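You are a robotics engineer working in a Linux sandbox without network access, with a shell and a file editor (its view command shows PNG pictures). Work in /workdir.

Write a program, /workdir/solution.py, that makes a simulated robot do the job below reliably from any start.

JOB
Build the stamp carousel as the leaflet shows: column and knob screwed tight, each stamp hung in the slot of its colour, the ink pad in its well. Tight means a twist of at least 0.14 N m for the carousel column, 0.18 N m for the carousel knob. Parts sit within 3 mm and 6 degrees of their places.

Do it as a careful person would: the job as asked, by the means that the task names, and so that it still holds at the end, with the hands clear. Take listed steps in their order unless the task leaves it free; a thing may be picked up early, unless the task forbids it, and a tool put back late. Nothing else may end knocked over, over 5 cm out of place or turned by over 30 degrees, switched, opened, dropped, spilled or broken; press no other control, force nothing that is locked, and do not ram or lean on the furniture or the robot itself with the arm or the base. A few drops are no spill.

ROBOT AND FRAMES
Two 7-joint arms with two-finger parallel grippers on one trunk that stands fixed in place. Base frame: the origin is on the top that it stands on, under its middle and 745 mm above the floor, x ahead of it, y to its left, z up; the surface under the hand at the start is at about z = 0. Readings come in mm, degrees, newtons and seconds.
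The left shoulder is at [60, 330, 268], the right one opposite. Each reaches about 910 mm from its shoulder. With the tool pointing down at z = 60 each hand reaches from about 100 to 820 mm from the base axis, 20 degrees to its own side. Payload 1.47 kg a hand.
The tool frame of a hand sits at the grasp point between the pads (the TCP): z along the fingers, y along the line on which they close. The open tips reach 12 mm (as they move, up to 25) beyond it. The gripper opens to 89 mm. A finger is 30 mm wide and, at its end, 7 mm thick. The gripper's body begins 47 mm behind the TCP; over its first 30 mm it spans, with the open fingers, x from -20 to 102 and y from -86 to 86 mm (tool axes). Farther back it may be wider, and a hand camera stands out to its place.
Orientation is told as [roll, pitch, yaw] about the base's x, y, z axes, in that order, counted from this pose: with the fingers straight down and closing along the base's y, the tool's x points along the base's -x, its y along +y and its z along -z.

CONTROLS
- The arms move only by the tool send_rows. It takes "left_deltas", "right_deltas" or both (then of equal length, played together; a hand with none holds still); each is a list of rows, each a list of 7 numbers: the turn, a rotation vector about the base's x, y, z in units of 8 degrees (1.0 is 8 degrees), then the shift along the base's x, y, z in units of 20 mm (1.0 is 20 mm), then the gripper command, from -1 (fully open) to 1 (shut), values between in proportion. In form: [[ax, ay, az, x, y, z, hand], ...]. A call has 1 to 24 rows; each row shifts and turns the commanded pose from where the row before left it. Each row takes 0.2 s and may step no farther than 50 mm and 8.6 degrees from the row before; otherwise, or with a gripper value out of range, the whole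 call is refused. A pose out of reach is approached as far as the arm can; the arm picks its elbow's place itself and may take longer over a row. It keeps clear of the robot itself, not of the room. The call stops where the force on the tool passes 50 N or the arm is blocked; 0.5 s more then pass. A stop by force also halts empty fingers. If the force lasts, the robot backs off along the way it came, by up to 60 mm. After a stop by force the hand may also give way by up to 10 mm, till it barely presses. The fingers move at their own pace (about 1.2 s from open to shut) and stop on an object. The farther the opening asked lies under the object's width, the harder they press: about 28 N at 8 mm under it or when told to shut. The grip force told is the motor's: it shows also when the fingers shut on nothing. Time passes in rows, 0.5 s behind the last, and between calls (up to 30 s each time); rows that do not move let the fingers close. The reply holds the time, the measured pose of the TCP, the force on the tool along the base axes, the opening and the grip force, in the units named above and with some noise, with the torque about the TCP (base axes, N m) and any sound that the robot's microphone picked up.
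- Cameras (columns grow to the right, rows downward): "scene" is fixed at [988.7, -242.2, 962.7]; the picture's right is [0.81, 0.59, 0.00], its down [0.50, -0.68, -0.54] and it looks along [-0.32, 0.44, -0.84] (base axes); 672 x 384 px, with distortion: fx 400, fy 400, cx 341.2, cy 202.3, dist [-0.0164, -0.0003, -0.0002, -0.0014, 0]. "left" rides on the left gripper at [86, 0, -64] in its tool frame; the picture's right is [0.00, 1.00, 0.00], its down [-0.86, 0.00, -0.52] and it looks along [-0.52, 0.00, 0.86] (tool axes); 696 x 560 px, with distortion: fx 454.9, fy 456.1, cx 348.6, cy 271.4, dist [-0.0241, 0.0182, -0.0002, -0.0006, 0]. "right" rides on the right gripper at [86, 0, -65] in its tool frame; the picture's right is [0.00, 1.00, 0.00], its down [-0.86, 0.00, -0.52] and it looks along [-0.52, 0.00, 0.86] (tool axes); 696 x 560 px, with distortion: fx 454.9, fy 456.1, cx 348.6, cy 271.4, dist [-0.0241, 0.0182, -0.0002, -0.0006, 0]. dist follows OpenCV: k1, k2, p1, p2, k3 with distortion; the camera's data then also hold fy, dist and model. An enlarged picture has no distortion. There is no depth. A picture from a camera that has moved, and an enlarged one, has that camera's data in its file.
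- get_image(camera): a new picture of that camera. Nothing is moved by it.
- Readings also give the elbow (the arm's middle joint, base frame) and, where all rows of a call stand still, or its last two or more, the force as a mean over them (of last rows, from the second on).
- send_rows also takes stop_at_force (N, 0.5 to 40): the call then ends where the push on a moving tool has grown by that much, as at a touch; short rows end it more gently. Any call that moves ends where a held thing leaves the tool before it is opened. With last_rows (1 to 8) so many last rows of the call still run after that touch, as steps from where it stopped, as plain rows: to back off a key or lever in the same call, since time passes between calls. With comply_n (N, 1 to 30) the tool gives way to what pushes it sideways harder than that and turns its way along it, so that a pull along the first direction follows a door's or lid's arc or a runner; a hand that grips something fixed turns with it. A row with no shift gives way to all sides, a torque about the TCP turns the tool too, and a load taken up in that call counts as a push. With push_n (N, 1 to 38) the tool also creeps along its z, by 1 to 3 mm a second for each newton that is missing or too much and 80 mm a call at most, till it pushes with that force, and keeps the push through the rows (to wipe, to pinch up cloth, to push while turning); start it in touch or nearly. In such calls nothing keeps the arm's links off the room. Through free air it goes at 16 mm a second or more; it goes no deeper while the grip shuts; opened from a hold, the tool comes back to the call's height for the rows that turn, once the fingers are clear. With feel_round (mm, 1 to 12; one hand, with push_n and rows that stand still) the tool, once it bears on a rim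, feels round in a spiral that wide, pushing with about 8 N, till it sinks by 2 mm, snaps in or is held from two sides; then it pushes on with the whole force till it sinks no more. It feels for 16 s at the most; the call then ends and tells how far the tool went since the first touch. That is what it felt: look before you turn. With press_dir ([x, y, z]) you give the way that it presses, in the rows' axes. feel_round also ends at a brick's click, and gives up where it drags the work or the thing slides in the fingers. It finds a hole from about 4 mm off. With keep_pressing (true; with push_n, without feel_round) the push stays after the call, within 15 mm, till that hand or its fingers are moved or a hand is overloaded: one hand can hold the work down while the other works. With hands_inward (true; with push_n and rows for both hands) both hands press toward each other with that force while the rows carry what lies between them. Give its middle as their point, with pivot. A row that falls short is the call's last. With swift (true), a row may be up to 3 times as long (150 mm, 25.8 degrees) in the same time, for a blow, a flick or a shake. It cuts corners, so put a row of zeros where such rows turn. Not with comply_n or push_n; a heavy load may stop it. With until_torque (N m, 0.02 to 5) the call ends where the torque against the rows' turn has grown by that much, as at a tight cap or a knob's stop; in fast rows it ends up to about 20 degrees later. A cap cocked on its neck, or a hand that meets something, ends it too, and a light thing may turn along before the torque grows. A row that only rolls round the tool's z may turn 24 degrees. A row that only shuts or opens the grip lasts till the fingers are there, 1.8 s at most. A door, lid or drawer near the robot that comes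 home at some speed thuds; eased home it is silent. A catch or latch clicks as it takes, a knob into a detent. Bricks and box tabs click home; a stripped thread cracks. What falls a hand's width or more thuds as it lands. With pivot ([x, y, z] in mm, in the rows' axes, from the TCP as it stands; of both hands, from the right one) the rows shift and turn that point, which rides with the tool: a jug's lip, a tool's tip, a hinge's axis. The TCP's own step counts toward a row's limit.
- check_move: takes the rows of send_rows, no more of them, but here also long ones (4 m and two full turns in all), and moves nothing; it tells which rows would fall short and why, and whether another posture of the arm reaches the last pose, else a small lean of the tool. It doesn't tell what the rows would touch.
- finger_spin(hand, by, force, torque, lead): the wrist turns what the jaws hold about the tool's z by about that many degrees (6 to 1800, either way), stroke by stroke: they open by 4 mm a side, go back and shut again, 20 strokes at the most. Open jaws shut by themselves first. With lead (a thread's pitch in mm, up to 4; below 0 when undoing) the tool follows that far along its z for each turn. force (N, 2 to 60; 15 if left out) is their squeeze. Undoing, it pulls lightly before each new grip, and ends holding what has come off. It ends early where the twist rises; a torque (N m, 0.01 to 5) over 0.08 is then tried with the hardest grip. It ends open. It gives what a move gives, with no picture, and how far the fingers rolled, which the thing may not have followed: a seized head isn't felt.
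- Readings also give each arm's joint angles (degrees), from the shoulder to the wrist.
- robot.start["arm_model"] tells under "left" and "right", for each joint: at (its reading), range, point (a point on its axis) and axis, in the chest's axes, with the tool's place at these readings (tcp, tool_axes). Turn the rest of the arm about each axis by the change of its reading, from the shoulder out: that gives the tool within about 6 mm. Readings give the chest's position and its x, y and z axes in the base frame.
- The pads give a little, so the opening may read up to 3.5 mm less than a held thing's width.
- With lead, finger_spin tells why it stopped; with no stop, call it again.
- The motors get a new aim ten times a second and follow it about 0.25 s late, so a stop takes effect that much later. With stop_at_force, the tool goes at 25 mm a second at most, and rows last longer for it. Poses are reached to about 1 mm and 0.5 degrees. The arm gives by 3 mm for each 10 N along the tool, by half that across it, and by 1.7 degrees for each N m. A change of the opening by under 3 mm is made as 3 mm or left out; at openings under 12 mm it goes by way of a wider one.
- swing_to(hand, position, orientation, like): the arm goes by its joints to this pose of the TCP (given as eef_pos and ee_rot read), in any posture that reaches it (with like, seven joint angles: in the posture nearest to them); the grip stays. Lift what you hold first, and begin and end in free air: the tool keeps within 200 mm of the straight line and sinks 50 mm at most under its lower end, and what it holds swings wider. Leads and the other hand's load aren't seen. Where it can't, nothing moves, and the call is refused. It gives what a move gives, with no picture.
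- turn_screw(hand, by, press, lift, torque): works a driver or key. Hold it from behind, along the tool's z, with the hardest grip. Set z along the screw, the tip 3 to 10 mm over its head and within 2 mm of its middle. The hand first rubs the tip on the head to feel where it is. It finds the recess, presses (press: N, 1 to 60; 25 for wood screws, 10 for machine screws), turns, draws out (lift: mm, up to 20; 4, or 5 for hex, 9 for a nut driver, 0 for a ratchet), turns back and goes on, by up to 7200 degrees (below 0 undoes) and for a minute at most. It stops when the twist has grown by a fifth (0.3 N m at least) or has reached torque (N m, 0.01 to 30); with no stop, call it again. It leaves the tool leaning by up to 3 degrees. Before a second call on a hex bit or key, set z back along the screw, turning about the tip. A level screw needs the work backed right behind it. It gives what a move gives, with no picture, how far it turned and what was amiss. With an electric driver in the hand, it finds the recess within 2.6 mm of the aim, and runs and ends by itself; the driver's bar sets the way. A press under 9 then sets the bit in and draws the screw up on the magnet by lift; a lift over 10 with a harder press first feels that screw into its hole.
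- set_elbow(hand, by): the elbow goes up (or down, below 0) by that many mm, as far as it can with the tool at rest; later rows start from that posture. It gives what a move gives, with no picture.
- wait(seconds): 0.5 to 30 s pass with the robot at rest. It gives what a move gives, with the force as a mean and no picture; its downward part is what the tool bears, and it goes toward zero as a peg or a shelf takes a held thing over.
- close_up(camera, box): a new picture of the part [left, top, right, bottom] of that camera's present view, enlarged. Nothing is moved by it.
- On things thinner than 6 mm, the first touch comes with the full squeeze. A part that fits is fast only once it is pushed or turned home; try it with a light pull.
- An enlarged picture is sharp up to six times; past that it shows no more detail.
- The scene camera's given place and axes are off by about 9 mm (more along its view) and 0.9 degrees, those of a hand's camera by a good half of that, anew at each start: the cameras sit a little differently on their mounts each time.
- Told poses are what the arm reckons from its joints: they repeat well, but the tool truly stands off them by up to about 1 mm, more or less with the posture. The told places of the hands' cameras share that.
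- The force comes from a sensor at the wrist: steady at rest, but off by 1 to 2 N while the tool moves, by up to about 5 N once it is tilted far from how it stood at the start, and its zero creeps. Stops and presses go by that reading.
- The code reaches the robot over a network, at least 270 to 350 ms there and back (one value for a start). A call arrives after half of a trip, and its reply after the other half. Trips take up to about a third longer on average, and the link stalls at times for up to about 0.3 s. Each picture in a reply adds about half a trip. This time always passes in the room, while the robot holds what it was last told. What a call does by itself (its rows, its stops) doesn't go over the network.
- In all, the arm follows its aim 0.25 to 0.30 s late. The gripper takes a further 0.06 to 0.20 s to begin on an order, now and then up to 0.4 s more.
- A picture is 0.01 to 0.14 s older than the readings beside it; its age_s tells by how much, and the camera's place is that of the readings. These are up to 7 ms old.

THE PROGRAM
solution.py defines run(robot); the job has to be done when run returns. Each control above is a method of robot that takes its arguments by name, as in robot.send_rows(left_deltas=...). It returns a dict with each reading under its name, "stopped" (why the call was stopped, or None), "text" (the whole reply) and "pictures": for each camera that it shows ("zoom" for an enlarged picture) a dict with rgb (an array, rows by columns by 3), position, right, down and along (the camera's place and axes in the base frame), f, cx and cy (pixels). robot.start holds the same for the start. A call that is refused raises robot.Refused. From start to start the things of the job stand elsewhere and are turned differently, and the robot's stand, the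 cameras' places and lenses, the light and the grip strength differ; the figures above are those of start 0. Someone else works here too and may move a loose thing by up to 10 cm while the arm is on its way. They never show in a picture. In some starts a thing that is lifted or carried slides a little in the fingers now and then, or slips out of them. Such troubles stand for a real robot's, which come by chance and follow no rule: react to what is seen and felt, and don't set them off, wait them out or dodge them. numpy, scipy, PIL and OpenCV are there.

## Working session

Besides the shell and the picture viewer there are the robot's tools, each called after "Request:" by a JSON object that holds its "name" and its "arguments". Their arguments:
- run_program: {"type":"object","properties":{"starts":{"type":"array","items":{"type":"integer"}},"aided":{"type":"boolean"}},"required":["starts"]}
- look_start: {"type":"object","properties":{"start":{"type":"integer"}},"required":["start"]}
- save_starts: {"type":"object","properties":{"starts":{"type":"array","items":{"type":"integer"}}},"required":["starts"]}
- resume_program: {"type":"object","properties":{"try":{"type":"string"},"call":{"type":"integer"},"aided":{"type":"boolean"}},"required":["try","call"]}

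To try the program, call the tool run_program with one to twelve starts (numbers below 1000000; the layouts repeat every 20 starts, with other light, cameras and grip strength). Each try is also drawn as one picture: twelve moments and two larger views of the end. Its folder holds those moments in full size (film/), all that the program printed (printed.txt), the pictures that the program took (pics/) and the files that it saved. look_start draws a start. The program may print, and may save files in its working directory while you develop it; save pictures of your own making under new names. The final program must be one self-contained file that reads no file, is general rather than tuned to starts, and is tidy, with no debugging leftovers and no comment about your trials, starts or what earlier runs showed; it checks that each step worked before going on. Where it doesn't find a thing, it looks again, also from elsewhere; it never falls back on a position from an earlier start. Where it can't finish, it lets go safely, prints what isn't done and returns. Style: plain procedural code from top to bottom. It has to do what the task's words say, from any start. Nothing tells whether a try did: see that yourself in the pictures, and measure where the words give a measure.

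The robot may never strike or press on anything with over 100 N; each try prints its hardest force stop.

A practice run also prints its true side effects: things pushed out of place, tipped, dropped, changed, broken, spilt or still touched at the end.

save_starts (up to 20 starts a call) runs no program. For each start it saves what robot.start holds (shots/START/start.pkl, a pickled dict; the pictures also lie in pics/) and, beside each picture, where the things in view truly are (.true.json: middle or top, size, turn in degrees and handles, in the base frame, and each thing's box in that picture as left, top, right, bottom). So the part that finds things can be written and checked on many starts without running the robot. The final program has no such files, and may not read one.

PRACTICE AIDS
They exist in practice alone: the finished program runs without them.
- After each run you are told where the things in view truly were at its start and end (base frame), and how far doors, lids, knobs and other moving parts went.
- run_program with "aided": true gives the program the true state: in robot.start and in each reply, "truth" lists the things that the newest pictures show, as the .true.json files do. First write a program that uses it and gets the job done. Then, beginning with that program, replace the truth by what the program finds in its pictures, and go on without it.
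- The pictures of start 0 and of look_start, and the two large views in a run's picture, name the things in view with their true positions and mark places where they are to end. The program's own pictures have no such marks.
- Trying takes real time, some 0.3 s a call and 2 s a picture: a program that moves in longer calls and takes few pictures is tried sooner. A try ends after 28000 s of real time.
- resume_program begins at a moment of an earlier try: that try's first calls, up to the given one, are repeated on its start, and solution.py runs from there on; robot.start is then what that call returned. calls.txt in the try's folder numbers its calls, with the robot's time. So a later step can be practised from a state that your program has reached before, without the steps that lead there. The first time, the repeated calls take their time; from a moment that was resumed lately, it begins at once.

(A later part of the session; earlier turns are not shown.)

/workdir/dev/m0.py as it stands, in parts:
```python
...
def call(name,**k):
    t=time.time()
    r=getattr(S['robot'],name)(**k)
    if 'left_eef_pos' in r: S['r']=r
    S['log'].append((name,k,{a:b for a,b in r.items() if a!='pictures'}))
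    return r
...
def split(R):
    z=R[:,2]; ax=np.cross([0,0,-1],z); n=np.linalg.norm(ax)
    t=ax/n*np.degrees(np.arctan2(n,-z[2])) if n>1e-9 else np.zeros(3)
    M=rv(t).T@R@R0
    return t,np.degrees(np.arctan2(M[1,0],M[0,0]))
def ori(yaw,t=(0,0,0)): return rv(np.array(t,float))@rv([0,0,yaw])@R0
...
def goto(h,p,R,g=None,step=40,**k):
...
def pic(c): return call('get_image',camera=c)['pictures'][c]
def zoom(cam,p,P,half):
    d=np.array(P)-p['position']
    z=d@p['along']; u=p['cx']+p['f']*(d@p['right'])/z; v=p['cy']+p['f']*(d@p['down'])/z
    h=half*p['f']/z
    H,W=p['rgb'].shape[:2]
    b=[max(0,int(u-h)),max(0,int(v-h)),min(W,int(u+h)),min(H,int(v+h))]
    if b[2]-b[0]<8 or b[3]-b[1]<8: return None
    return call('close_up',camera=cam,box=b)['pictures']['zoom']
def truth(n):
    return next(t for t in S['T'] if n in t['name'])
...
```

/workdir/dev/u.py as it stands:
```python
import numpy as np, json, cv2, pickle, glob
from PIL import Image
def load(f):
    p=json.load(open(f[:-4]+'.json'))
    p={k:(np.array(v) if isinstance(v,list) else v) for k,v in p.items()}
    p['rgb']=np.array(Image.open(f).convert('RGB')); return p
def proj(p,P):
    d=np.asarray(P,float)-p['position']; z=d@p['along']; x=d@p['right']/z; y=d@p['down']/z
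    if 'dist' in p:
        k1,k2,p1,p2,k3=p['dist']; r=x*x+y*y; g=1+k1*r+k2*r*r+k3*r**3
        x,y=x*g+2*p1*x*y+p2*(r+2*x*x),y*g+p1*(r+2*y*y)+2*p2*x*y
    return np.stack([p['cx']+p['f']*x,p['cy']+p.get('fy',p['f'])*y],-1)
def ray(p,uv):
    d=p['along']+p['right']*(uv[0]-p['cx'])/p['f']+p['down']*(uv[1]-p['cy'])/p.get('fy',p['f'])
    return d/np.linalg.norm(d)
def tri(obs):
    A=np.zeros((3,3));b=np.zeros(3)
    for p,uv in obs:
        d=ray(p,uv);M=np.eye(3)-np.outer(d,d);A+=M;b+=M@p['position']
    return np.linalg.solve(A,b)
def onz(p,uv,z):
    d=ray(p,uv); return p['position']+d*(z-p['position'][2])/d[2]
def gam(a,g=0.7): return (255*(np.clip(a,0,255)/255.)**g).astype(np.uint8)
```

View /workdir/v/a.png

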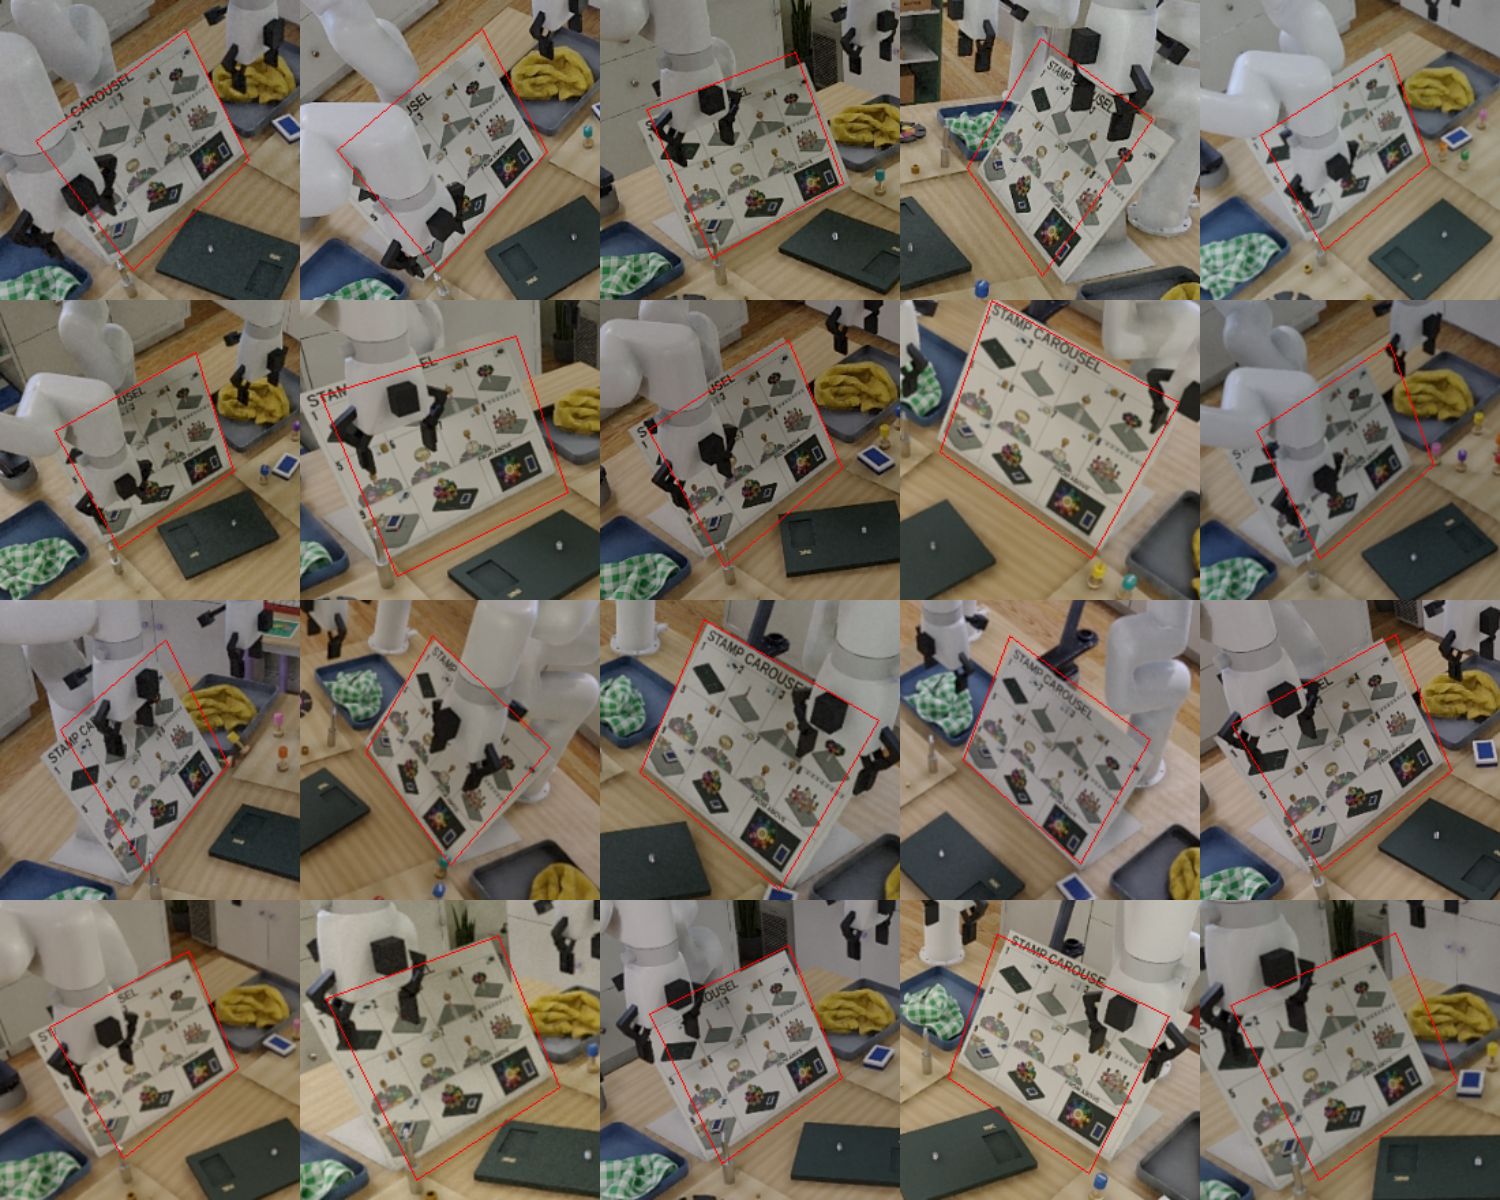

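```bash
cd /workdir; python3 - <<'EOF'
from PIL import Image
import pickle
F='runs/004_start2/film/'
ims=[Image.open(F+n) for n in ('00_0s.png','08_70s.png','09_84s.png','11_91s.png')]
print(ims[0].size)
w,h=ims[0].size; k=w/672
im=Image.new('RGB',(1600,400))
for i,a in enumerate(ims): im.paste(a.crop((int(170*k),0,int(450*k),int(280*k))).resize((400,400),Image.LANCZOS),(i*400,0))
im.save('v/a.png')
L=pickle.load(open('runs/004_start2/log.pkl','rb'))
for n,k,r in L:
    if n=='send_rows' and 'left_deltas' in k: print(r['time'],r['left_eef_pos'],r['left_joint angles'],r['left_elbow'],[l for l in r['text'].split('\n') if not l.startswith(('left_','right','chest','time','left j'))])
EOF
```

```text
(640, 400)
65.4 [487.2, 531.2, 149.4] [-47.1, 6.4, 22.4, 123.5, -3.2, 50.7, 157.1] [130.0, 376.2, 554.0] []
69.6 [577.5, 623.7, 150.0] [-53.1, 31.2, 29.4, 91.7, -16.7, 61.6, 70.7] [194.9, 467.0, 495.0] []
73.7 [512.3, 725.3, 150.1] [-51.1, 29.6, 12.3, 90.4, -6.6, 60.6, 143.1] [188.0, 470.0, 496.9] []
77.8 [590.1, 805.4, 154.3] [-46.9, 65.3, 18.8, 29.1, -16.8, 86.4, 64.2] [269.1, 528.0, 344.8] ['left hand out of reach, approached as far as the arm can: row 11 (row 11: the arm is stretched; short by 5.0 mm and 3.0 degrees)', 'the left upper arm leant on something, up to 46 N', 'hardest press of base, trunk or arm so far: 43 N', 'stops so far: 1', 'stopped in row 12 (left hand): the arm was blocked (upper arm on something outside); the commanded pose is now the measured one']
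81.6 [620.5, 691.5, 149.7] [-38.4, 44.6, 9.4, 65.7, -7.4, 70.1, 151.1] [255.0, 473.9, 440.1] ['hardest press of base, trunk or arm so far: 43 N', 'stops so far: 1']
84.4 [652.7, 723.1, 148.9] [-36.5, 66.6, 12.2, 26.9, -11.2, 87.1, 115.4] [299.0, 493.1, 337.9] ['left hand out of reach, approached as far as the arm can: row 5 (row 5: the arm is stretched; short by 7.0 mm and 4.0 degrees)', 'hardest press of base, trunk or arm so far: 43 N', 'stops so far: 1']
90.0 [520.1, 260.0, 329.4] [-26.0, -3.5, 33.5, 103.5, 1.9, 79.2, 6.9] [96.1, 315.0, 562.9] ['hardest press of base, trunk or arm so far: 43 N', 'stops so far: 1']
```

View /workdir/v/a.png

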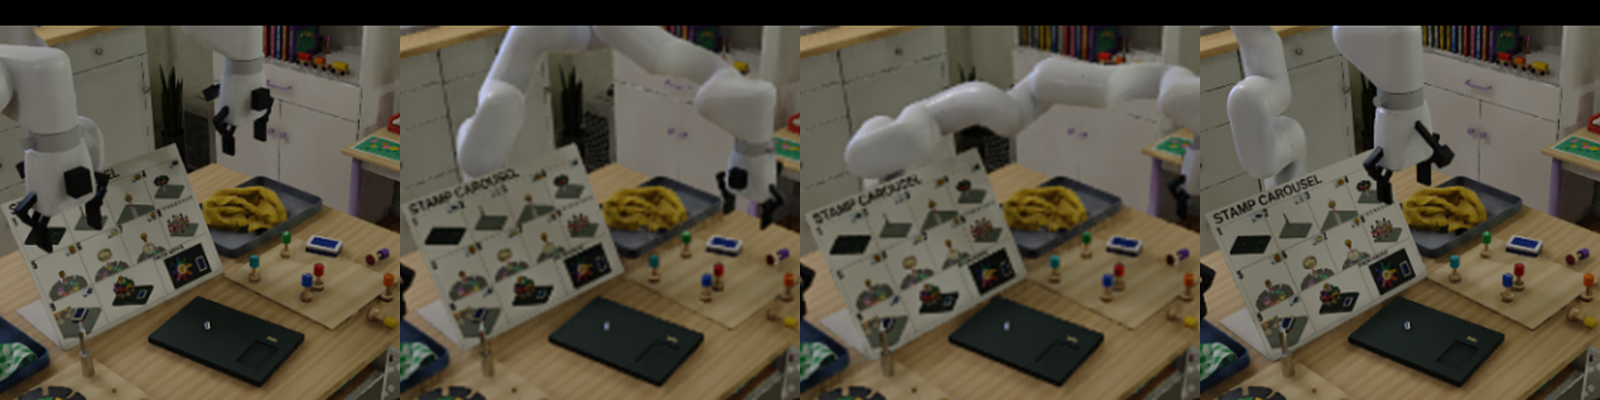

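```bash
cd /workdir; cat > dev/e2.py <<'EOF'
import cv2
def main():
    goto('right',[400,-450,300],ori(-90))
    h='left'
    p=pic('scene')
    def shot():
        g=zoom('scene',p,[330,330,70],70)['rgb'].astype(np.float32).mean(2)
        g=np.log(g+5); g=cv2.GaussianBlur(g,(0,0),1.2)-cv2.GaussianBlur(g,(0,0),5)
        return g[60:-60,180:-180].copy()
    for a in (-45,-25,-5,10,20,30,40,48):
        e=np.array([np.cos(np.radians(a)),np.sin(np.radians(a)),0]); R=ori(a-100)
        goto(h,[60,330,240]+e*560,R)
        goto(h,[60,330,120]+e*610,R)
        r=call('set_elbow',hand=h,by=60); print('elbow',r['left_joint angles'])
        ref=shot()
        for d in (630,645,660,670,680,688,695,701,706,711,715,718,721):
            r=goto(h,[60,330,120]+e*d,R)
            s,_=cv2.phaseCorrelate(ref,shot())
            print('PROBE',a,d,r['left_joint angles'][:4],np.round(s,2),r['stopped'],'leant' in r['text'])
            if np.hypot(*s)>0.5 or r['stopped']: break
        goto(h,[60,330,240]+e*560,R)
EOF
cat dev/m0.py dev/e2.py > solution.py
```

```text
(no output)
```

Request:
{"name": "run_program", "arguments": {"starts": [2]}}

```text
start 2: the program ran to its end; ended at 220 s after 224 calls; force stops 0; side effects: none; picture: runs/005_start2/film.png
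truly, at the start (base frame, mm): stamp carousel base middle [553.0, 268.0, 16.0], turned 10.0 degrees; bearing ring middle [590.0, 20.0, 21.0], turned 0.0 degrees; red office stamp middle [577.0, 532.0, 38.0], turned -155.0 degrees; orange office stamp middle [705.0, 608.0, 30.0], turned 177.0 degrees; yellow office stamp middle [749.0, 525.0, 13.0], turned -89.0 degrees; green office stamp middle [437.0, 592.0, 38.0], turned -56.0 degrees; teal office stamp middle [451.0, 466.0, 38.0], turned 59.0 degrees; blue office stamp middle [584.0, 483.0, 38.0], turned -172.0 degrees; purple office stamp middle [603.0, 726.0, 13.0], turned -167.0 degrees; pink office stamp middle [711.0, 690.0, 30.0], turned -21.0 degrees; slotted wheel middle [472.0, -103.0, 22.0], turned 100.0 degrees; spacer sleeve middle [587.0, -223.0, 8.0], turned 64.0 degrees; clip dish middle [701.0, -114.0, 13.0], turned -167.0 degrees; blue ink pad tin middle [487.0, 672.0, 18.0], turned 110.0 degrees; carousel column middle [435.0, 20.0, 67.0], turned 0.0 degrees; carousel knob middle [603.0, -101.0, 24.0], turned -169.0 degrees
truly, at the end (base frame, mm): stamp carousel base middle [553.0, 268.0, 16.0], turned 10.0 degrees; bearing ring middle [590.0, 20.0, 21.0], turned 0.0 degrees; red office stamp middle [578.0, 533.0, 38.0], turned -154.0 degrees; orange office stamp middle [705.0, 608.0, 30.0], turned 177.0 degrees; yellow office stamp middle [749.0, 525.0, 13.0], turned -89.0 degrees; green office stamp middle [438.0, 592.0, 38.0], turned -55.0 degrees; teal office stamp middle [453.0, 466.0, 38.0], turned 59.0 degrees; blue office stamp middle [586.0, 484.0, 38.0], turned -171.0 degrees; purple office stamp middle [603.0, 726.0, 13.0], turned -167.0 degrees; pink office stamp middle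 [711.0, 690.0, 30.0], turned -21.0 degrees; slotted wheel middle [472.0, -103.0, 22.0], turned 100.0 degrees; spacer sleeve middle [587.0, -223.0, 8.0], turned 64.0 degrees; clip dish middle [701.0, -114.0, 13.0], turned -167.0 degrees; blue ink pad tin middle [488.0, 672.0, 18.0], turned 110.0 degrees; carousel column middle [435.0, 20.0, 67.0], turned 0.0 degrees; carousel knob middle [603.0, -101.0, 24.0], turned -169.0 degrees
, 6.2, 64.4, 76.8] 
PROBE 48 660 [-43.1, 43.8, -7.6, 71.8] [-0.   -0.01] None False
goto left [508.3 827.9 120. ] err [-0.  -0.3 -0.6] [-0.3 -0.1 -0. ] F [0.2, -0.3, 0.5] [0.05, 0.02, 0.0] open 88.9 j [-43.4, 46.9, -7.5, 66.6, 6.2, 67.0, 76.9] 
PROBE 48 670 [-43.4, 46.9, -7.5, 66.6] [-0.01 -0.01] None False
goto left [515.  835.3 120. ] err [-0.2  0.6  0.2] [0.2 0.3 0. ] F [-0.1, -0.2, 0.3] [0.03, -0.01, 0.0] open 88.9 j [-43.6, 49.8, -7.7, 61.5, 6.0, 69.2, 77.3] 
PROBE 48 680 [-43.6, 49.8, -7.7, 61.5] [-0. -0.] None False
goto left [520.4 841.3 120. ] err [ 0.  -1.  -0.3] [0.  0.3 0. ] F [0.1, 0.1, 0.2] [-0.03, 0.02, 0.0] open 88.9 j [-43.8, 52.1, -7.6, 57.4, 6.1, 70.9, 77.5] 
PROBE 48 688 [-43.8, 52.1, -7.6, 57.4] [-0.01 -0.01] None False
goto left [525.  846.5 120. ] err [-0.1 -0.2  0.8] [ 0.1 -0.4  0. ] F [0.0, 0.0, 0.0] [0.0, 0.01, -0.01] open 88.9 j [-44.4, 54.0, -7.3, 54.0, 6.6, 71.9, 77.2] 
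PROBE 48 695 [-44.4, 54.0, -7.3, 54.0] [-0.01 -0.  ] None False
goto left [529.1 850.9 120. ] err [-0.2  0.5 -0.1] [-0.3 -0.1 -0. ] F [0.1, 0.2, 0.3] [-0.03, 0.02, 0.0] open 88.9 j [-44.9, 57.5, -7.2, 47.9, 6.6, 75.0, 77.5] 
PROBE 48 701 [-44.9, 57.5, -7.2, 47.9] [-0. -0.] None False
goto left [532.4 854.7 120. ] err [ 0.8  0.1 -0.2] [0.2 0.3 0. ] F [0.3, -0.2, 0.2] [0.02, 0.03, -0.01] open 88.9 j [-44.9, 59.9, -7.4, 43.6, 6.3, 76.8, 77.9] 
PROBE 48 706 [-44.9, 59.9, -7.4, 43.6] [ 0. -0.] None False
goto left [535.8 858.4 120. ] err [-0.8 -0.4 -0.1] [0.1 0.2 0. ] F [0.4, -0.1, 0.1] [0.01, 0.07, -0.01] open 88.9 j [-45.3, 62.3, -7.3, 39.1, 6.3, 78.8, 78.0] 
PROBE 48 711 [-45.3, 62.3, -7.3, 39.1] [-0.02 -0.01] None False
goto left [538.4 861.3 120. ] err [ 0.4  0.1 -0.1] [ 0.1 -0.4  0. ] F [-0.1, -0.3, 0.0] [0.05, -0.02, -0.01] open 88.9 j [-45.8, 64.6, -6.9, 35.1, 6.7, 80.2, 78.0] 
PROBE 48 715 [-45.8, 64.6, -6.9, 35.1] [0. 0.] None False
goto left [540.4 863.6 120. ] err [-1.6 -1.1  0.2] [0.  0.  0.4] F [0.3, -0.2, -0.7] [0.01, 0.05, -0.01] open 88.9 j [-47.1, 74.6, -6.9, 16.4, 6.7, 89.1, 79.3] 
PROBE 48 718 [-47.1, 74.6, -6.9, 16.4] [-0.01  0.  ] None False
goto left [542.4 865.8 120. ] err [-3.6 -3.4  0.1] [0.  0.  0.4] F [0.1, -0.1, 0.3] [0.01, 0.02, -0.01] open 88.9 j [-47.1, 74.6, -6.9, 16.4, 6.7, 89.1, 79.3] 
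PROBE 48 721 [-47.1, 74.6, -6.9, 16.4] [-0.01 -0.01] None False
goto left [434.7 746.2 240. ] err [ 0.4  0.1 -0.9] [ 0.2  0.1 -0.3] F [0.3, -0.2, 0.1] [0.03, 0.05, -0.01] open 88.9 j [9.0, 57.7, -92.9, 89.1, 57.6, 92.8, 45.9] 
real 208.23801684379578
```

```bash
cd /workdir; grep -E "PROBE|elbow" $(ls -d runs/* | tail -1)/printed.txt | awk '/PROBE/{k=$2; a[k]=b[k]; b[k]=$0; if(!(k in o)){o[k]=++n; ord[n]=k}} /elbow/{print} END{for(i=1;i<=n;i++){print a[ord[i]]; print b[ord[i]]}}'
```

```text
elbow [26.0, 35.1, 24.1, 89.3, -15.9, 59.1, 89.5]
elbow [18.1, 33.4, 8.8, 89.3, -5.9, 57.8, 83.7]
elbow [3.5, 33.0, 1.8, 89.6, -1.3, 57.4, 80.6]
elbow [-4.3, 32.9, -7.2, 89.7, 4.6, 57.6, 77.3]
elbow [-10.1, 33.3, -12.5, 89.8, 8.1, 57.5, 75.2]
elbow [-29.1, 32.9, -1.1, 89.6, 1.0, 57.3, 79.3]
elbow [-33.8, 33.1, -8.0, 89.4, 5.2, 57.9, 76.7]
elbow [-41.9, 33.2, -7.9, 89.4, 5.4, 57.9, 76.6]
PROBE -45 718 [42.3, 74.0, 18.1, 18.3] [-0.    0.01] None False
PROBE -45 721 [42.3, 73.9, 18.0, 18.4] [-0.   -0.01] None False
PROBE -25 660 [19.8, 44.1, 8.0, 71.2] [ 0.01 -0.03] None False
PROBE -25 670 [20.2, 46.9, 7.9, 66.6] [-0.15  0.48] None False
PROBE -5 715 [4.7, 66.0, 1.1, 32.3] [0. 0.] None False
PROBE -5 718 [4.7, 71.0, 1.6, 23.2] [6.47 4.62] None True
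PROBE 10 715 [-8.3, 66.7, -6.0, 30.9] [0.08 0.03] None True
PROBE 10 718 [-8.9, 70.9, -5.9, 23.7] [21.54 13.76] None True
PROBE 20 718 [-17.4, 68.0, -10.2, 29.0] [0. 0.] None False
PROBE 20 721 [-19.8, 70.9, -0.6, 23.4] [0.   1.23] None True
PROBE 30 715 [-29.6, 67.2, -1.5, 30.2] [ 0. -0.] None False
PROBE 30 718 [-29.7, 70.3, -1.5, 24.4] [1.03 1.03] None True
PROBE 40 715 [-38.6, 65.0, -4.9, 34.3] [0. 0.] None False
PROBE 40 718 [-39.1, 73.4, -5.1, 18.5] [1.51 1.45] None True
PROBE 48 718 [-47.1, 74.6, -6.9, 16.4] [-0.01  0.  ] None False
PROBE 48 721 [-47.1, 74.6, -6.9, 16.4] [-0.01 -0.01] None False
```

```bash
cd /workdir; cat > dev/e3.py <<'EOF'
import cv2
def view(h,P,H,yaw,half,t=(0,0,0)):
    R=ori(yaw,t); P=np.array(P,float)
    goto(h,P+R@[-86+(H+64)*0.4,0,-H],R)
    p=pic(h); zoom(h,p,P,half)
def main():
    goto('right',[400,-450,300],ori(-90))
    h='left'
    b=np.array(truth('base')['centre'],float)
    for yaw,H in ((-20,260),(-110,260),(-200,260),(-290,260),(-290,170),(-110,170)):
        view(h,b,H,yaw,120)
    for name,half,H in (('column',65,150),('ring',25,170),('wheel',90,190),('sleeve',25,170),('dish',40,170)):
        c=truth(name)['centre']
        for yaw in ((-60,-200,-300) if name in('column','ring','wheel') else (-60,-100)):
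            view(h,c,H,yaw,half)
    goto(h,[520,300,260],ori(-90))
    for name,half in (('blue office',40),('ink',55)):
        c=truth(name)['centre']
        for yaw in (-20,-110,-200):
            view(h,c,170,yaw,half)
    p=pic('scene')
    def shot():
        g=zoom('scene',p,[330,330,70],70)['rgb'].astype(np.float32).mean(2)
        g=np.log(g+5); g=cv2.GaussianBlur(g,(0,0),1.2)-cv2.GaussianBlur(g,(0,0),5)
        return g[60:-60,180:-180].copy()
    for a in (50,40,30,20):
        e=np.array([np.cos(np.radians(a)),np.sin(np.radians(a)),0]); R=ori(a-100)
        goto(h,[60,330,200]+e*560,R)
        goto(h,[60,330,120]+e*650,R)
        r=call('set_elbow',hand=h,by=60); print('elbow',r['left_joint angles'])
        ref=shot()
        for d in (665,675,683,690,695,700,704,708,711,714):
            r=goto(h,[60,330,120]+e*d,R)
            s,_=cv2.phaseCorrelate(ref,shot())
            print('PROBE',a,d,r['left_joint angles'][:4],np.round(s,2),r['stopped'],'leant' in r['text'])
            if np.hypot(*s)>0.3 or r['stopped']: break
        goto(h,[60,330,120]+e*650,R)
    print('.'*3000)
EOF
cat dev/m0.py dev/e3.py > solution.py
```

```text
(no output)
```

Request:
{"name": "run_program", "arguments": {"starts": [0], "aided": true}}

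```text
start 0: the program ran to its end; ended at 226 s after 179 calls; force stops 0; side effects: none; picture: runs/006_start0/film.png
truly, at the start (base frame, mm): stamp carousel base middle [540.0, 200.0, 16.0], turned 14.0 degrees; bearing ring middle [590.0, 20.0, 21.0], turned 0.0 degrees; red office stamp middle [514.0, 671.0, 38.0], turned 34.0 degrees; orange office stamp middle [712.0, 521.0, 30.0], turned -7.0 degrees; yellow office stamp middle [437.0, 673.0, 38.0], turned -40.0 degrees; green office stamp middle [708.0, 667.0, 30.0], turned -165.0 degrees; teal office stamp middle [754.0, 565.0, 13.0], turned -73.0 degrees; blue office stamp middle [499.0, 523.0, 38.0], turned -56.0 degrees; purple office stamp middle [580.0, 673.0, 38.0], turned 159.0 degrees; pink office stamp middle [552.0, 542.0, 38.0], turned 40.0 degrees; slotted wheel middle [472.0, -103.0, 22.0], turned 100.0 degrees; spacer sleeve middle [654.0, -38.0, 16.0], turned -65.0 degrees; clip dish middle [610.0, -121.0, 15.0], turned 68.0 degrees; blue ink pad tin middle [417.0, 579.0, 18.0], turned -110.0 degrees; carousel column middle [435.0, 20.0, 67.0], turned 0.0 degrees; carousel knob middle [718.0, -182.0, 16.0], turned 54.0 degrees
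truly, at the end (base frame, mm): stamp carousel base middle [540.0, 200.0, 16.0], turned 14.0 degrees; bearing ring middle [590.0, 20.0, 21.0], turned 0.0 degrees; red office stamp middle [514.0, 671.0, 38.0], turned 34.0 degrees; orange office stamp middle [712.0, 521.0, 30.0], turned -7.0 degrees; yellow office stamp middle [437.0, 673.0, 38.0], turned -40.0 degrees; green office stamp middle [708.0, 667.0, 30.0], turned -165.0 degrees; teal office stamp middle [754.0, 565.0, 13.0], turned -73.0 degrees; blue office stamp middle [499.0, 523.0, 38.0], turned -56.0 degrees; purple office stamp middle [580.0, 673.0, 38.0], turned 159.0 degrees; pink office stamp middle [552.0, 542.0, 38.0], turned 40.0 degrees; slotted wheel middle [472.0, -103.0, 22.0], turned 100.0 degrees; spacer sleeve middle [654.0, -38.0, 16.0], turned -65.0 degrees; clip dish middle [610.0, -121.0, 15.0], turned 68.0 degrees; blue ink pad tin middle [417.0, 579.0, 18.0], turned -110.0 degrees; carousel column middle [435.0, 20.0, 67.0], turned 0.0 degrees; carousel knob middle [718.0, -182.0, 16.0], turned 54.0 degrees
........................................................................................................................................................................................................................................................................................................................................................................................................................................................................................................................................................................................................................................................................................................................................................................................................................................................................................................................................................................................................................................................................................................................................................................................................................................................................................................................................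...................................................................................................................................................................................................................................................................................................................................................................................................................................................................................................................................................................................................................................................................................................................................................................................................................................................................................................................................................................................................................................................................................................................................................................................................................................
real 204.46319961547852
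```

```bash
cd /workdir; D=$(ls -d runs/* | tail -1); grep -E "PROBE|elbow" $D/printed.txt | awk '/PROBE/{k=$2; a[k]=b[k]; b[k]=$0; if(!(k in o)){o[k]=++n; ord[n]=k}} END{for(i=1;i<=n;i++){print a[ord[i]]; print b[ord[i]]}}'; grep -E "stopped" $D/printed.txt; ls $D/pics | grep png | head -56 | tr '\n' ' '
```

```text
PROBE 50 708 [-42.8, 61.4, -18.6, 42.3] [ 0.13 -0.04] None True
PROBE 50 711 [-43.7, 63.4, -18.4, 38.4] [1.13 1.27] None True
PROBE 40 711 [-34.8, 64.4, -16.0, 36.0] [0.13 0.  ] None True
PROBE 40 714 [-34.7, 64.7, -16.2, 36.0] [3.55 2.8 ] None True
PROBE 30 711 [-25.0, 63.2, -14.0, 38.2] [-0.01 -0.  ] None False
PROBE 30 714 [-25.7, 65.4, -13.9, 33.8] [0.24 0.03] None True
PROBE 20 711 [-15.7, 61.9, -11.7, 40.3] [-0.01 -0.01] None False
PROBE 20 714 [-17.1, 68.3, -11.3, 28.6] [11.28 10.39] None True
000_left.png 000_right.png 000_scene.png 004_left.png 005_zoom.png 007_left.png 008_zoom.png 011_left.png 012_zoom.png 014_left.png 015_zoom.png 018_left.png 019_zoom.png 022_left.png 023_zoom.png 025_left.png 026_zoom.png 029_left.png 030_zoom.png 032_left.png 033_zoom.png 038_left.png 039_zoom.png 042_left.png 043_zoom.png 045_left.png 046_zoom.png 051_left.png 052_zoom.png 055_left.png 056_zoom.png 058_left.png 059_zoom.png 064_left.png 065_zoom.png 068_left.png 069_zoom.png 071_left.png 072_zoom.png 075_left.png 076_zoom.png 080_left.png 081_zoom.png 083_left.png 084_zoom.png 087_left.png 088_zoom.png 091_left.png 092_zoom.png 094_left.png 095_zoom.png 098_left.png 099_zoom.png 100_scene.png 105_zoom.png 107_zoom.png 
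```

```bash
cd /workdir; cat > dev/meas.py <<'EOF'
import sys; sys.path.insert(0,'/workdir/dev')
from u import *
from scipy.spatial.transform import Rotation as Rot
from scipy.optimize import least_squares
def rv(v): return Rot.from_rotvec(v,degrees=True).as_matrix()
def corr(p,d):
    M=np.array([p['right'],p['down'],p['along']]); q=dict(p)
    q['position']=p['position']+d[:3]@M
    q['right'],q['down'],q['along']=rv(d[3:6]).T@M
    return q
def search(p,uv,n,reach):
    if 'sm' not in p: p['sm']=cv2.GaussianBlur(p['rgb'].astype(np.float32),(0,0),0.8)
    t=np.arange(-reach-1,reach+1.01,0.5); tg=np.stack([-n[:,1],n[:,0]],1)
    pr=0
    for s in (-2,0,2):
        g=(uv+s*tg)[:,None]+t[None,:,None]*n[:,None]
        pr=pr+cv2.remap(p['sm'],g[...,0].astype(np.float32),g[...,1].astype(np.float32),cv2.INTER_LINEAR,borderMode=cv2.BORDER_REPLICATE)/3
    G=np.linalg.norm(pr[:,2:]-pr[:,:-2],axis=2); t=t[1:-1]
    k=np.clip(np.argmax(G*np.exp(-0.5*(t/reach)**2),1),1,len(t)-2); i=np.arange(len(k))
    a,b,c=G[i,k-1],G[i,k],G[i,k+1]
    off=t[k]+0.5*np.clip(0.5*(a-c)/np.minimum(a-2*b+c,-1e-6),-1,1)
    H,W=p['rgb'].shape[:2]
    ok=(uv[:,0]>3)&(uv[:,0]<W-4)&(uv[:,1]>3)&(uv[:,1]<H-4)&(b>3)
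    return off,b*ok
def solve(model,x,views,reaches,prior=None):
    # model(x,view)->(view',P,T,vis)
    x=np.array(x,float)
    for reach in reaches:
        obs=[]
        for p in views:
            q,P,T,vis=model(x,p); uv=proj(q,P); t=proj(q,P+0.1*T)-uv; t/=np.linalg.norm(t,axis=1)[:,None]+1e-9
            n=np.stack([-t[:,1],t[:,0]],1); off,b=search(p,uv,n,reach)
            obs.append((uv+off[:,None]*n,n,np.minimum(b/10,1)*vis))
        def f(x):
            o=[]
            for p,(tg,n,w) in zip(views,obs):
                q,P,T,_=model(x,p); o.append(((proj(q,P)-tg)*n).sum(1)*w)
            if prior: o.append(prior(x))
            return np.concatenate(o)
        s=least_squares(f,x,loss='cauchy',f_scale=max(0.5,reach/4),max_nfev=15); x=s.x
    r=s.fun[s.fun!=0]; print('med res',np.median(np.abs(r)).round(3),len(r))
    return x
def draw(model,x,views,out,cols=3,sc=0.8):
    ims=[]
    for p in views:
        q,P,T,vis=model(x,p); a=gam(p['rgb']).copy()
        for u in proj(q,P)[vis>0]: cv2.circle(a,(int(u[0]*16),int(u[1]*16)),20,(0,255,0),-1,cv2.LINE_AA,4)
        ims.append(cv2.resize(a,None,fx=sc,fy=sc,interpolation=cv2.INTER_AREA))
    while len(ims)%cols: ims.append(ims[0]*0)
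    Image.fromarray(np.vstack([np.hstack(ims[i:i+cols]) for i in range(0,len(ims),cols)])).save(out)
def poly(c,z,n=12,closed=True):
    c=np.array(c,float); P=[];T=[]
    for a,b in zip(c,np.roll(c,-1,0) if closed else c[1:]):
        for f in np.linspace(.1,.9,n): P.append([*(a+f*(b-a)),z]); T.append([*((b-a)/np.linalg.norm(b-a)),0])
    return np.array(P),np.array(T)
def rect(cx,cy,a,b): return [(cx-a,cy-b),(cx+a,cy-b),(cx+a,cy+b),(cx-a,cy+b)]
def top(p,c,R,z,half,res):
    g=np.arange(-half,half,res); X,Y=np.meshgrid(g,-g)
    P=np.stack([X,Y,X*0+z],-1)@R.T+c; uv=proj(p,P).astype(np.float32)
    return cv2.remap(p['rgb'],uv[...,0],uv[...,1],cv2.INTER_LINEAR)
def L(run,*ks): return [load(glob.glob(f'/workdir/runs/{run}_*/pics/{k:03d}_*.png')[0]) for k in ks]
EOF
cat > dev/t1.py <<'EOF'
from meas import *
V=L('006',4,7,11,14,18,22,5,8,12,15,19,23)
def model(x,p):
    q=corr(p,x[:6]); R=rv([0,0,x[8]]); c=np.array([x[6],x[7],0])
    a,b,h=130,85,x[9]
    P=[];T=[];vis=[]
    C=(q['position']-c)@R
    for s,e,nn in (((-a,-b),(a,-b),(0,-1)),((a,-b),(a,b),(1,0)),((a,b),(-a,b),(0,1)),((-a,b),(-a,-b),(-1,0))):
        front=(C[:2]-s)@nn>0
        for z,v in ((h,not front),(0,False)):
            pp,tt=poly([s,e],z,20,False); P.append(pp);T.append(tt);vis+= [v]*20
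    P=np.vstack(P);T=np.vstack(T)
    return q,P@R.T+c,T@R.T,np.array(vis,float)
x=solve(model,[0]*6+[540,200,14,20],V[:6],(16,10,6,3,2),lambda x:x[:6]/[5,5,5,.5,.5,.5]*.3)
x=solve(model,x,V,(6,3,2),lambda x:x[:6]/[5,5,5,.5,.5,.5]*.3)
print(x.round(2)); np.save('cal6.npy',x)
R=rv([0,0,x[8]]); c=np.array([x[6],x[7],0])
ims=[gam(top(corr(p,x[:6]),c,R,x[9],150,0.5),0.5)[100:500] for p in V[6:]]
Image.fromarray(np.vstack([np.hstack(ims[:3]),np.hstack(ims[3:])])).save('/workdir/v/a.png')
EOF
cd dev; python3 t1.py
```

```text
med res 0.225 411
med res 0.254 785
[-1.1700e+00  1.9090e+01 -3.5870e+01  2.6000e-01 -7.5000e-01  9.9000e-01
  5.4133e+02  2.0035e+02  1.2600e+01  4.2940e+01]
```

View /workdir/v/a.png

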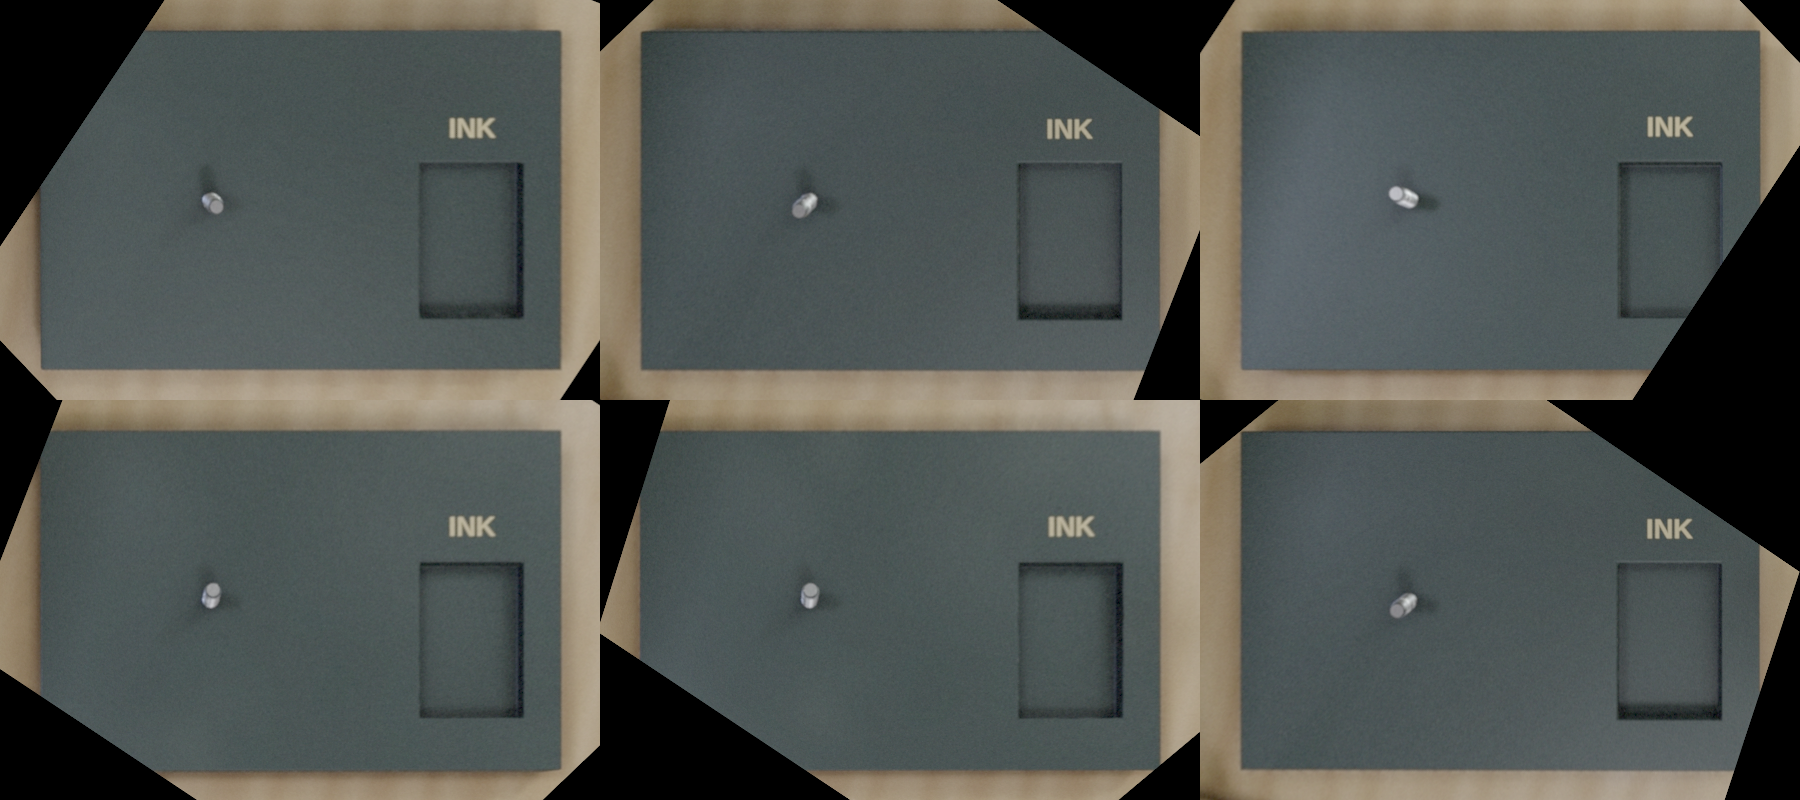

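```bash
cd /workdir/dev; cat >> meas.py <<'EOF'
def lathe(C,c,A,segs,circles,sil,n=36):
    """segs: (z0,z1,rin,rout) solids; circles (r,z); sil (r,z0,z1)"""
    e1=np.cross(A,[.3,.5,.1]); e1/=np.linalg.norm(e1); e2=np.cross(A,e1); B=np.stack([e1,e2,A],1)
    Cl=(C-c)@B; th=np.arange(n)*2*np.pi/n; P=[];T=[]
    for r,z in circles:
        P.append(np.stack([r*np.cos(th),r*np.sin(th),z+0*th],1)); T.append(np.stack([-np.sin(th),np.cos(th),0*th],1))
    ph=np.arctan2(Cl[1],Cl[0]); D=np.hypot(*Cl[:2])
    for r,z0,z1 in sil:
        for s in (-1,1):
            a=ph+s*np.arccos(min(r/D,1)); z=np.linspace(z0,z1,10)[1:-1]
            P.append(np.stack([r*np.cos(a)+0*z,r*np.sin(a)+0*z,z],1)); T.append(np.tile([0,0,1.],(8,1)))
    P=np.vstack(P);T=np.vstack(T)
    d=Cl-P; d/=np.linalg.norm(d,axis=1)[:,None]
    Q=P[:,None]+d[:,None]*np.r_[np.arange(.5,10,.5),np.arange(10,120,1.5)][None,:,None]; rr=np.hypot(Q[...,0],Q[...,1]); hid=np.zeros(len(P),bool)
    for z0,z1,ri,ro in segs: hid|=((Q[...,2]>z0+.05)&(Q[...,2]<z1-.05)&(rr>=ri+.05*(ri>0))&(rr<ro-.05)).any(1)
    return P@B.T+c,T@B.T,(~hid).astype(float)
UP=np.array([0,0,1.])
EOF
cat > t2.py <<'EOF'
from meas import *
np.set_printoptions(suppress=True,linewidth=150)
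V=L('006',4,7,11,14,18,22,5,8,12,15,19,23)
W=L('006',39,43,46)
for p in W: p['k']='ring'
def base(x,q):
    R=rv([0,0,x[8]]); c=np.array([x[6],x[7],0]); a,b,h=130,85,x[9]
    P=[];T=[];vis=[]
    C=(q['position']-c)@R
    for s,e,nn in (((-a,-b),(a,-b),(0,-1)),((a,-b),(a,b),(1,0)),((a,b),(-a,b),(0,1)),((-a,b),(-a,-b),(-1,0))):
        front=(C[:2]-s)@nn>0
        pp,tt=poly([s,e],h,20,False); P.append(pp);T.append(tt);vis+= [not front]*20
    P=np.vstack(P);T=np.vstack(T)
    return P@R.T+c,T@R.T,np.array(vis,float)
def model(x,p):
    q=corr(p,x[:6])
    if p.get('k')=='ring': return q,*lathe(q['position'],np.array([590,20,17.]),UP,[(0,8,x[11],x[10])],[(x[10],8),(x[11],8)],[])
    return q,*base(x,q)
pr=lambda x:x[:6]/[5,5,5,.5,.5,.5]*.3
x=solve(model,[0]*6+[540,200,14,20,15,6.3],V[:6],(16,10,6,3,2),lambda x:np.r_[pr(x),(x[9]-20)*10,(x[8]-14)*10]);print(x.round(2))
x=solve(model,x,V+W,(24,12,6,3,2),pr);print(x.round(2)); np.save('cal6.npy',x[:6]); d=x[:6]
V=[corr(p,d) for p in L('006',26,30,33)]
def col(x,q): return q,*lathe(q['position'],np.array([x[0],x[1],8]),UP,[(0,x[2],0,x[5]),(x[2],x[3],0,x[6]),(x[3],x[4],0,x[7])],[(x[5],x[2]),(x[6],x[3]),(x[7]-.5,x[4]),(x[6],x[2])],[(x[5],0,x[2]),(x[6],x[2],x[3]),(x[7],x[3],x[4])])
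x=solve(col,[435,20,58,105,119,11,6,3],V,(14,8,4,2)); print('col',x.round(2))
draw(col,x,V,'../v/a.png')
V=[corr(p,d) for p in L('006',52,56,59)]
R=rv([0,0,100]); c=np.array([472,-103,0.])
Image.fromarray(np.hstack([gam(top(q,c,R,14,80,0.25),0.5) for q in V[:2]])).save('../v/b.png')
EOF
python3 t2.py
```

```text
med res 0.256 413
[ -1.47   7.15 -16.32   0.23  -0.67   0.91 541.29 200.28  12.7   20.    15.     6.3 ]
med res 0.284 892
[ -2.06   6.58 -14.61   0.32  -0.65   1.19 541.35 200.33  12.42  18.1   15.02   6.33]
med res 0.639 476
col [435.71  19.72  51.51 103.19 120.9   10.68   5.8    2.45]
```

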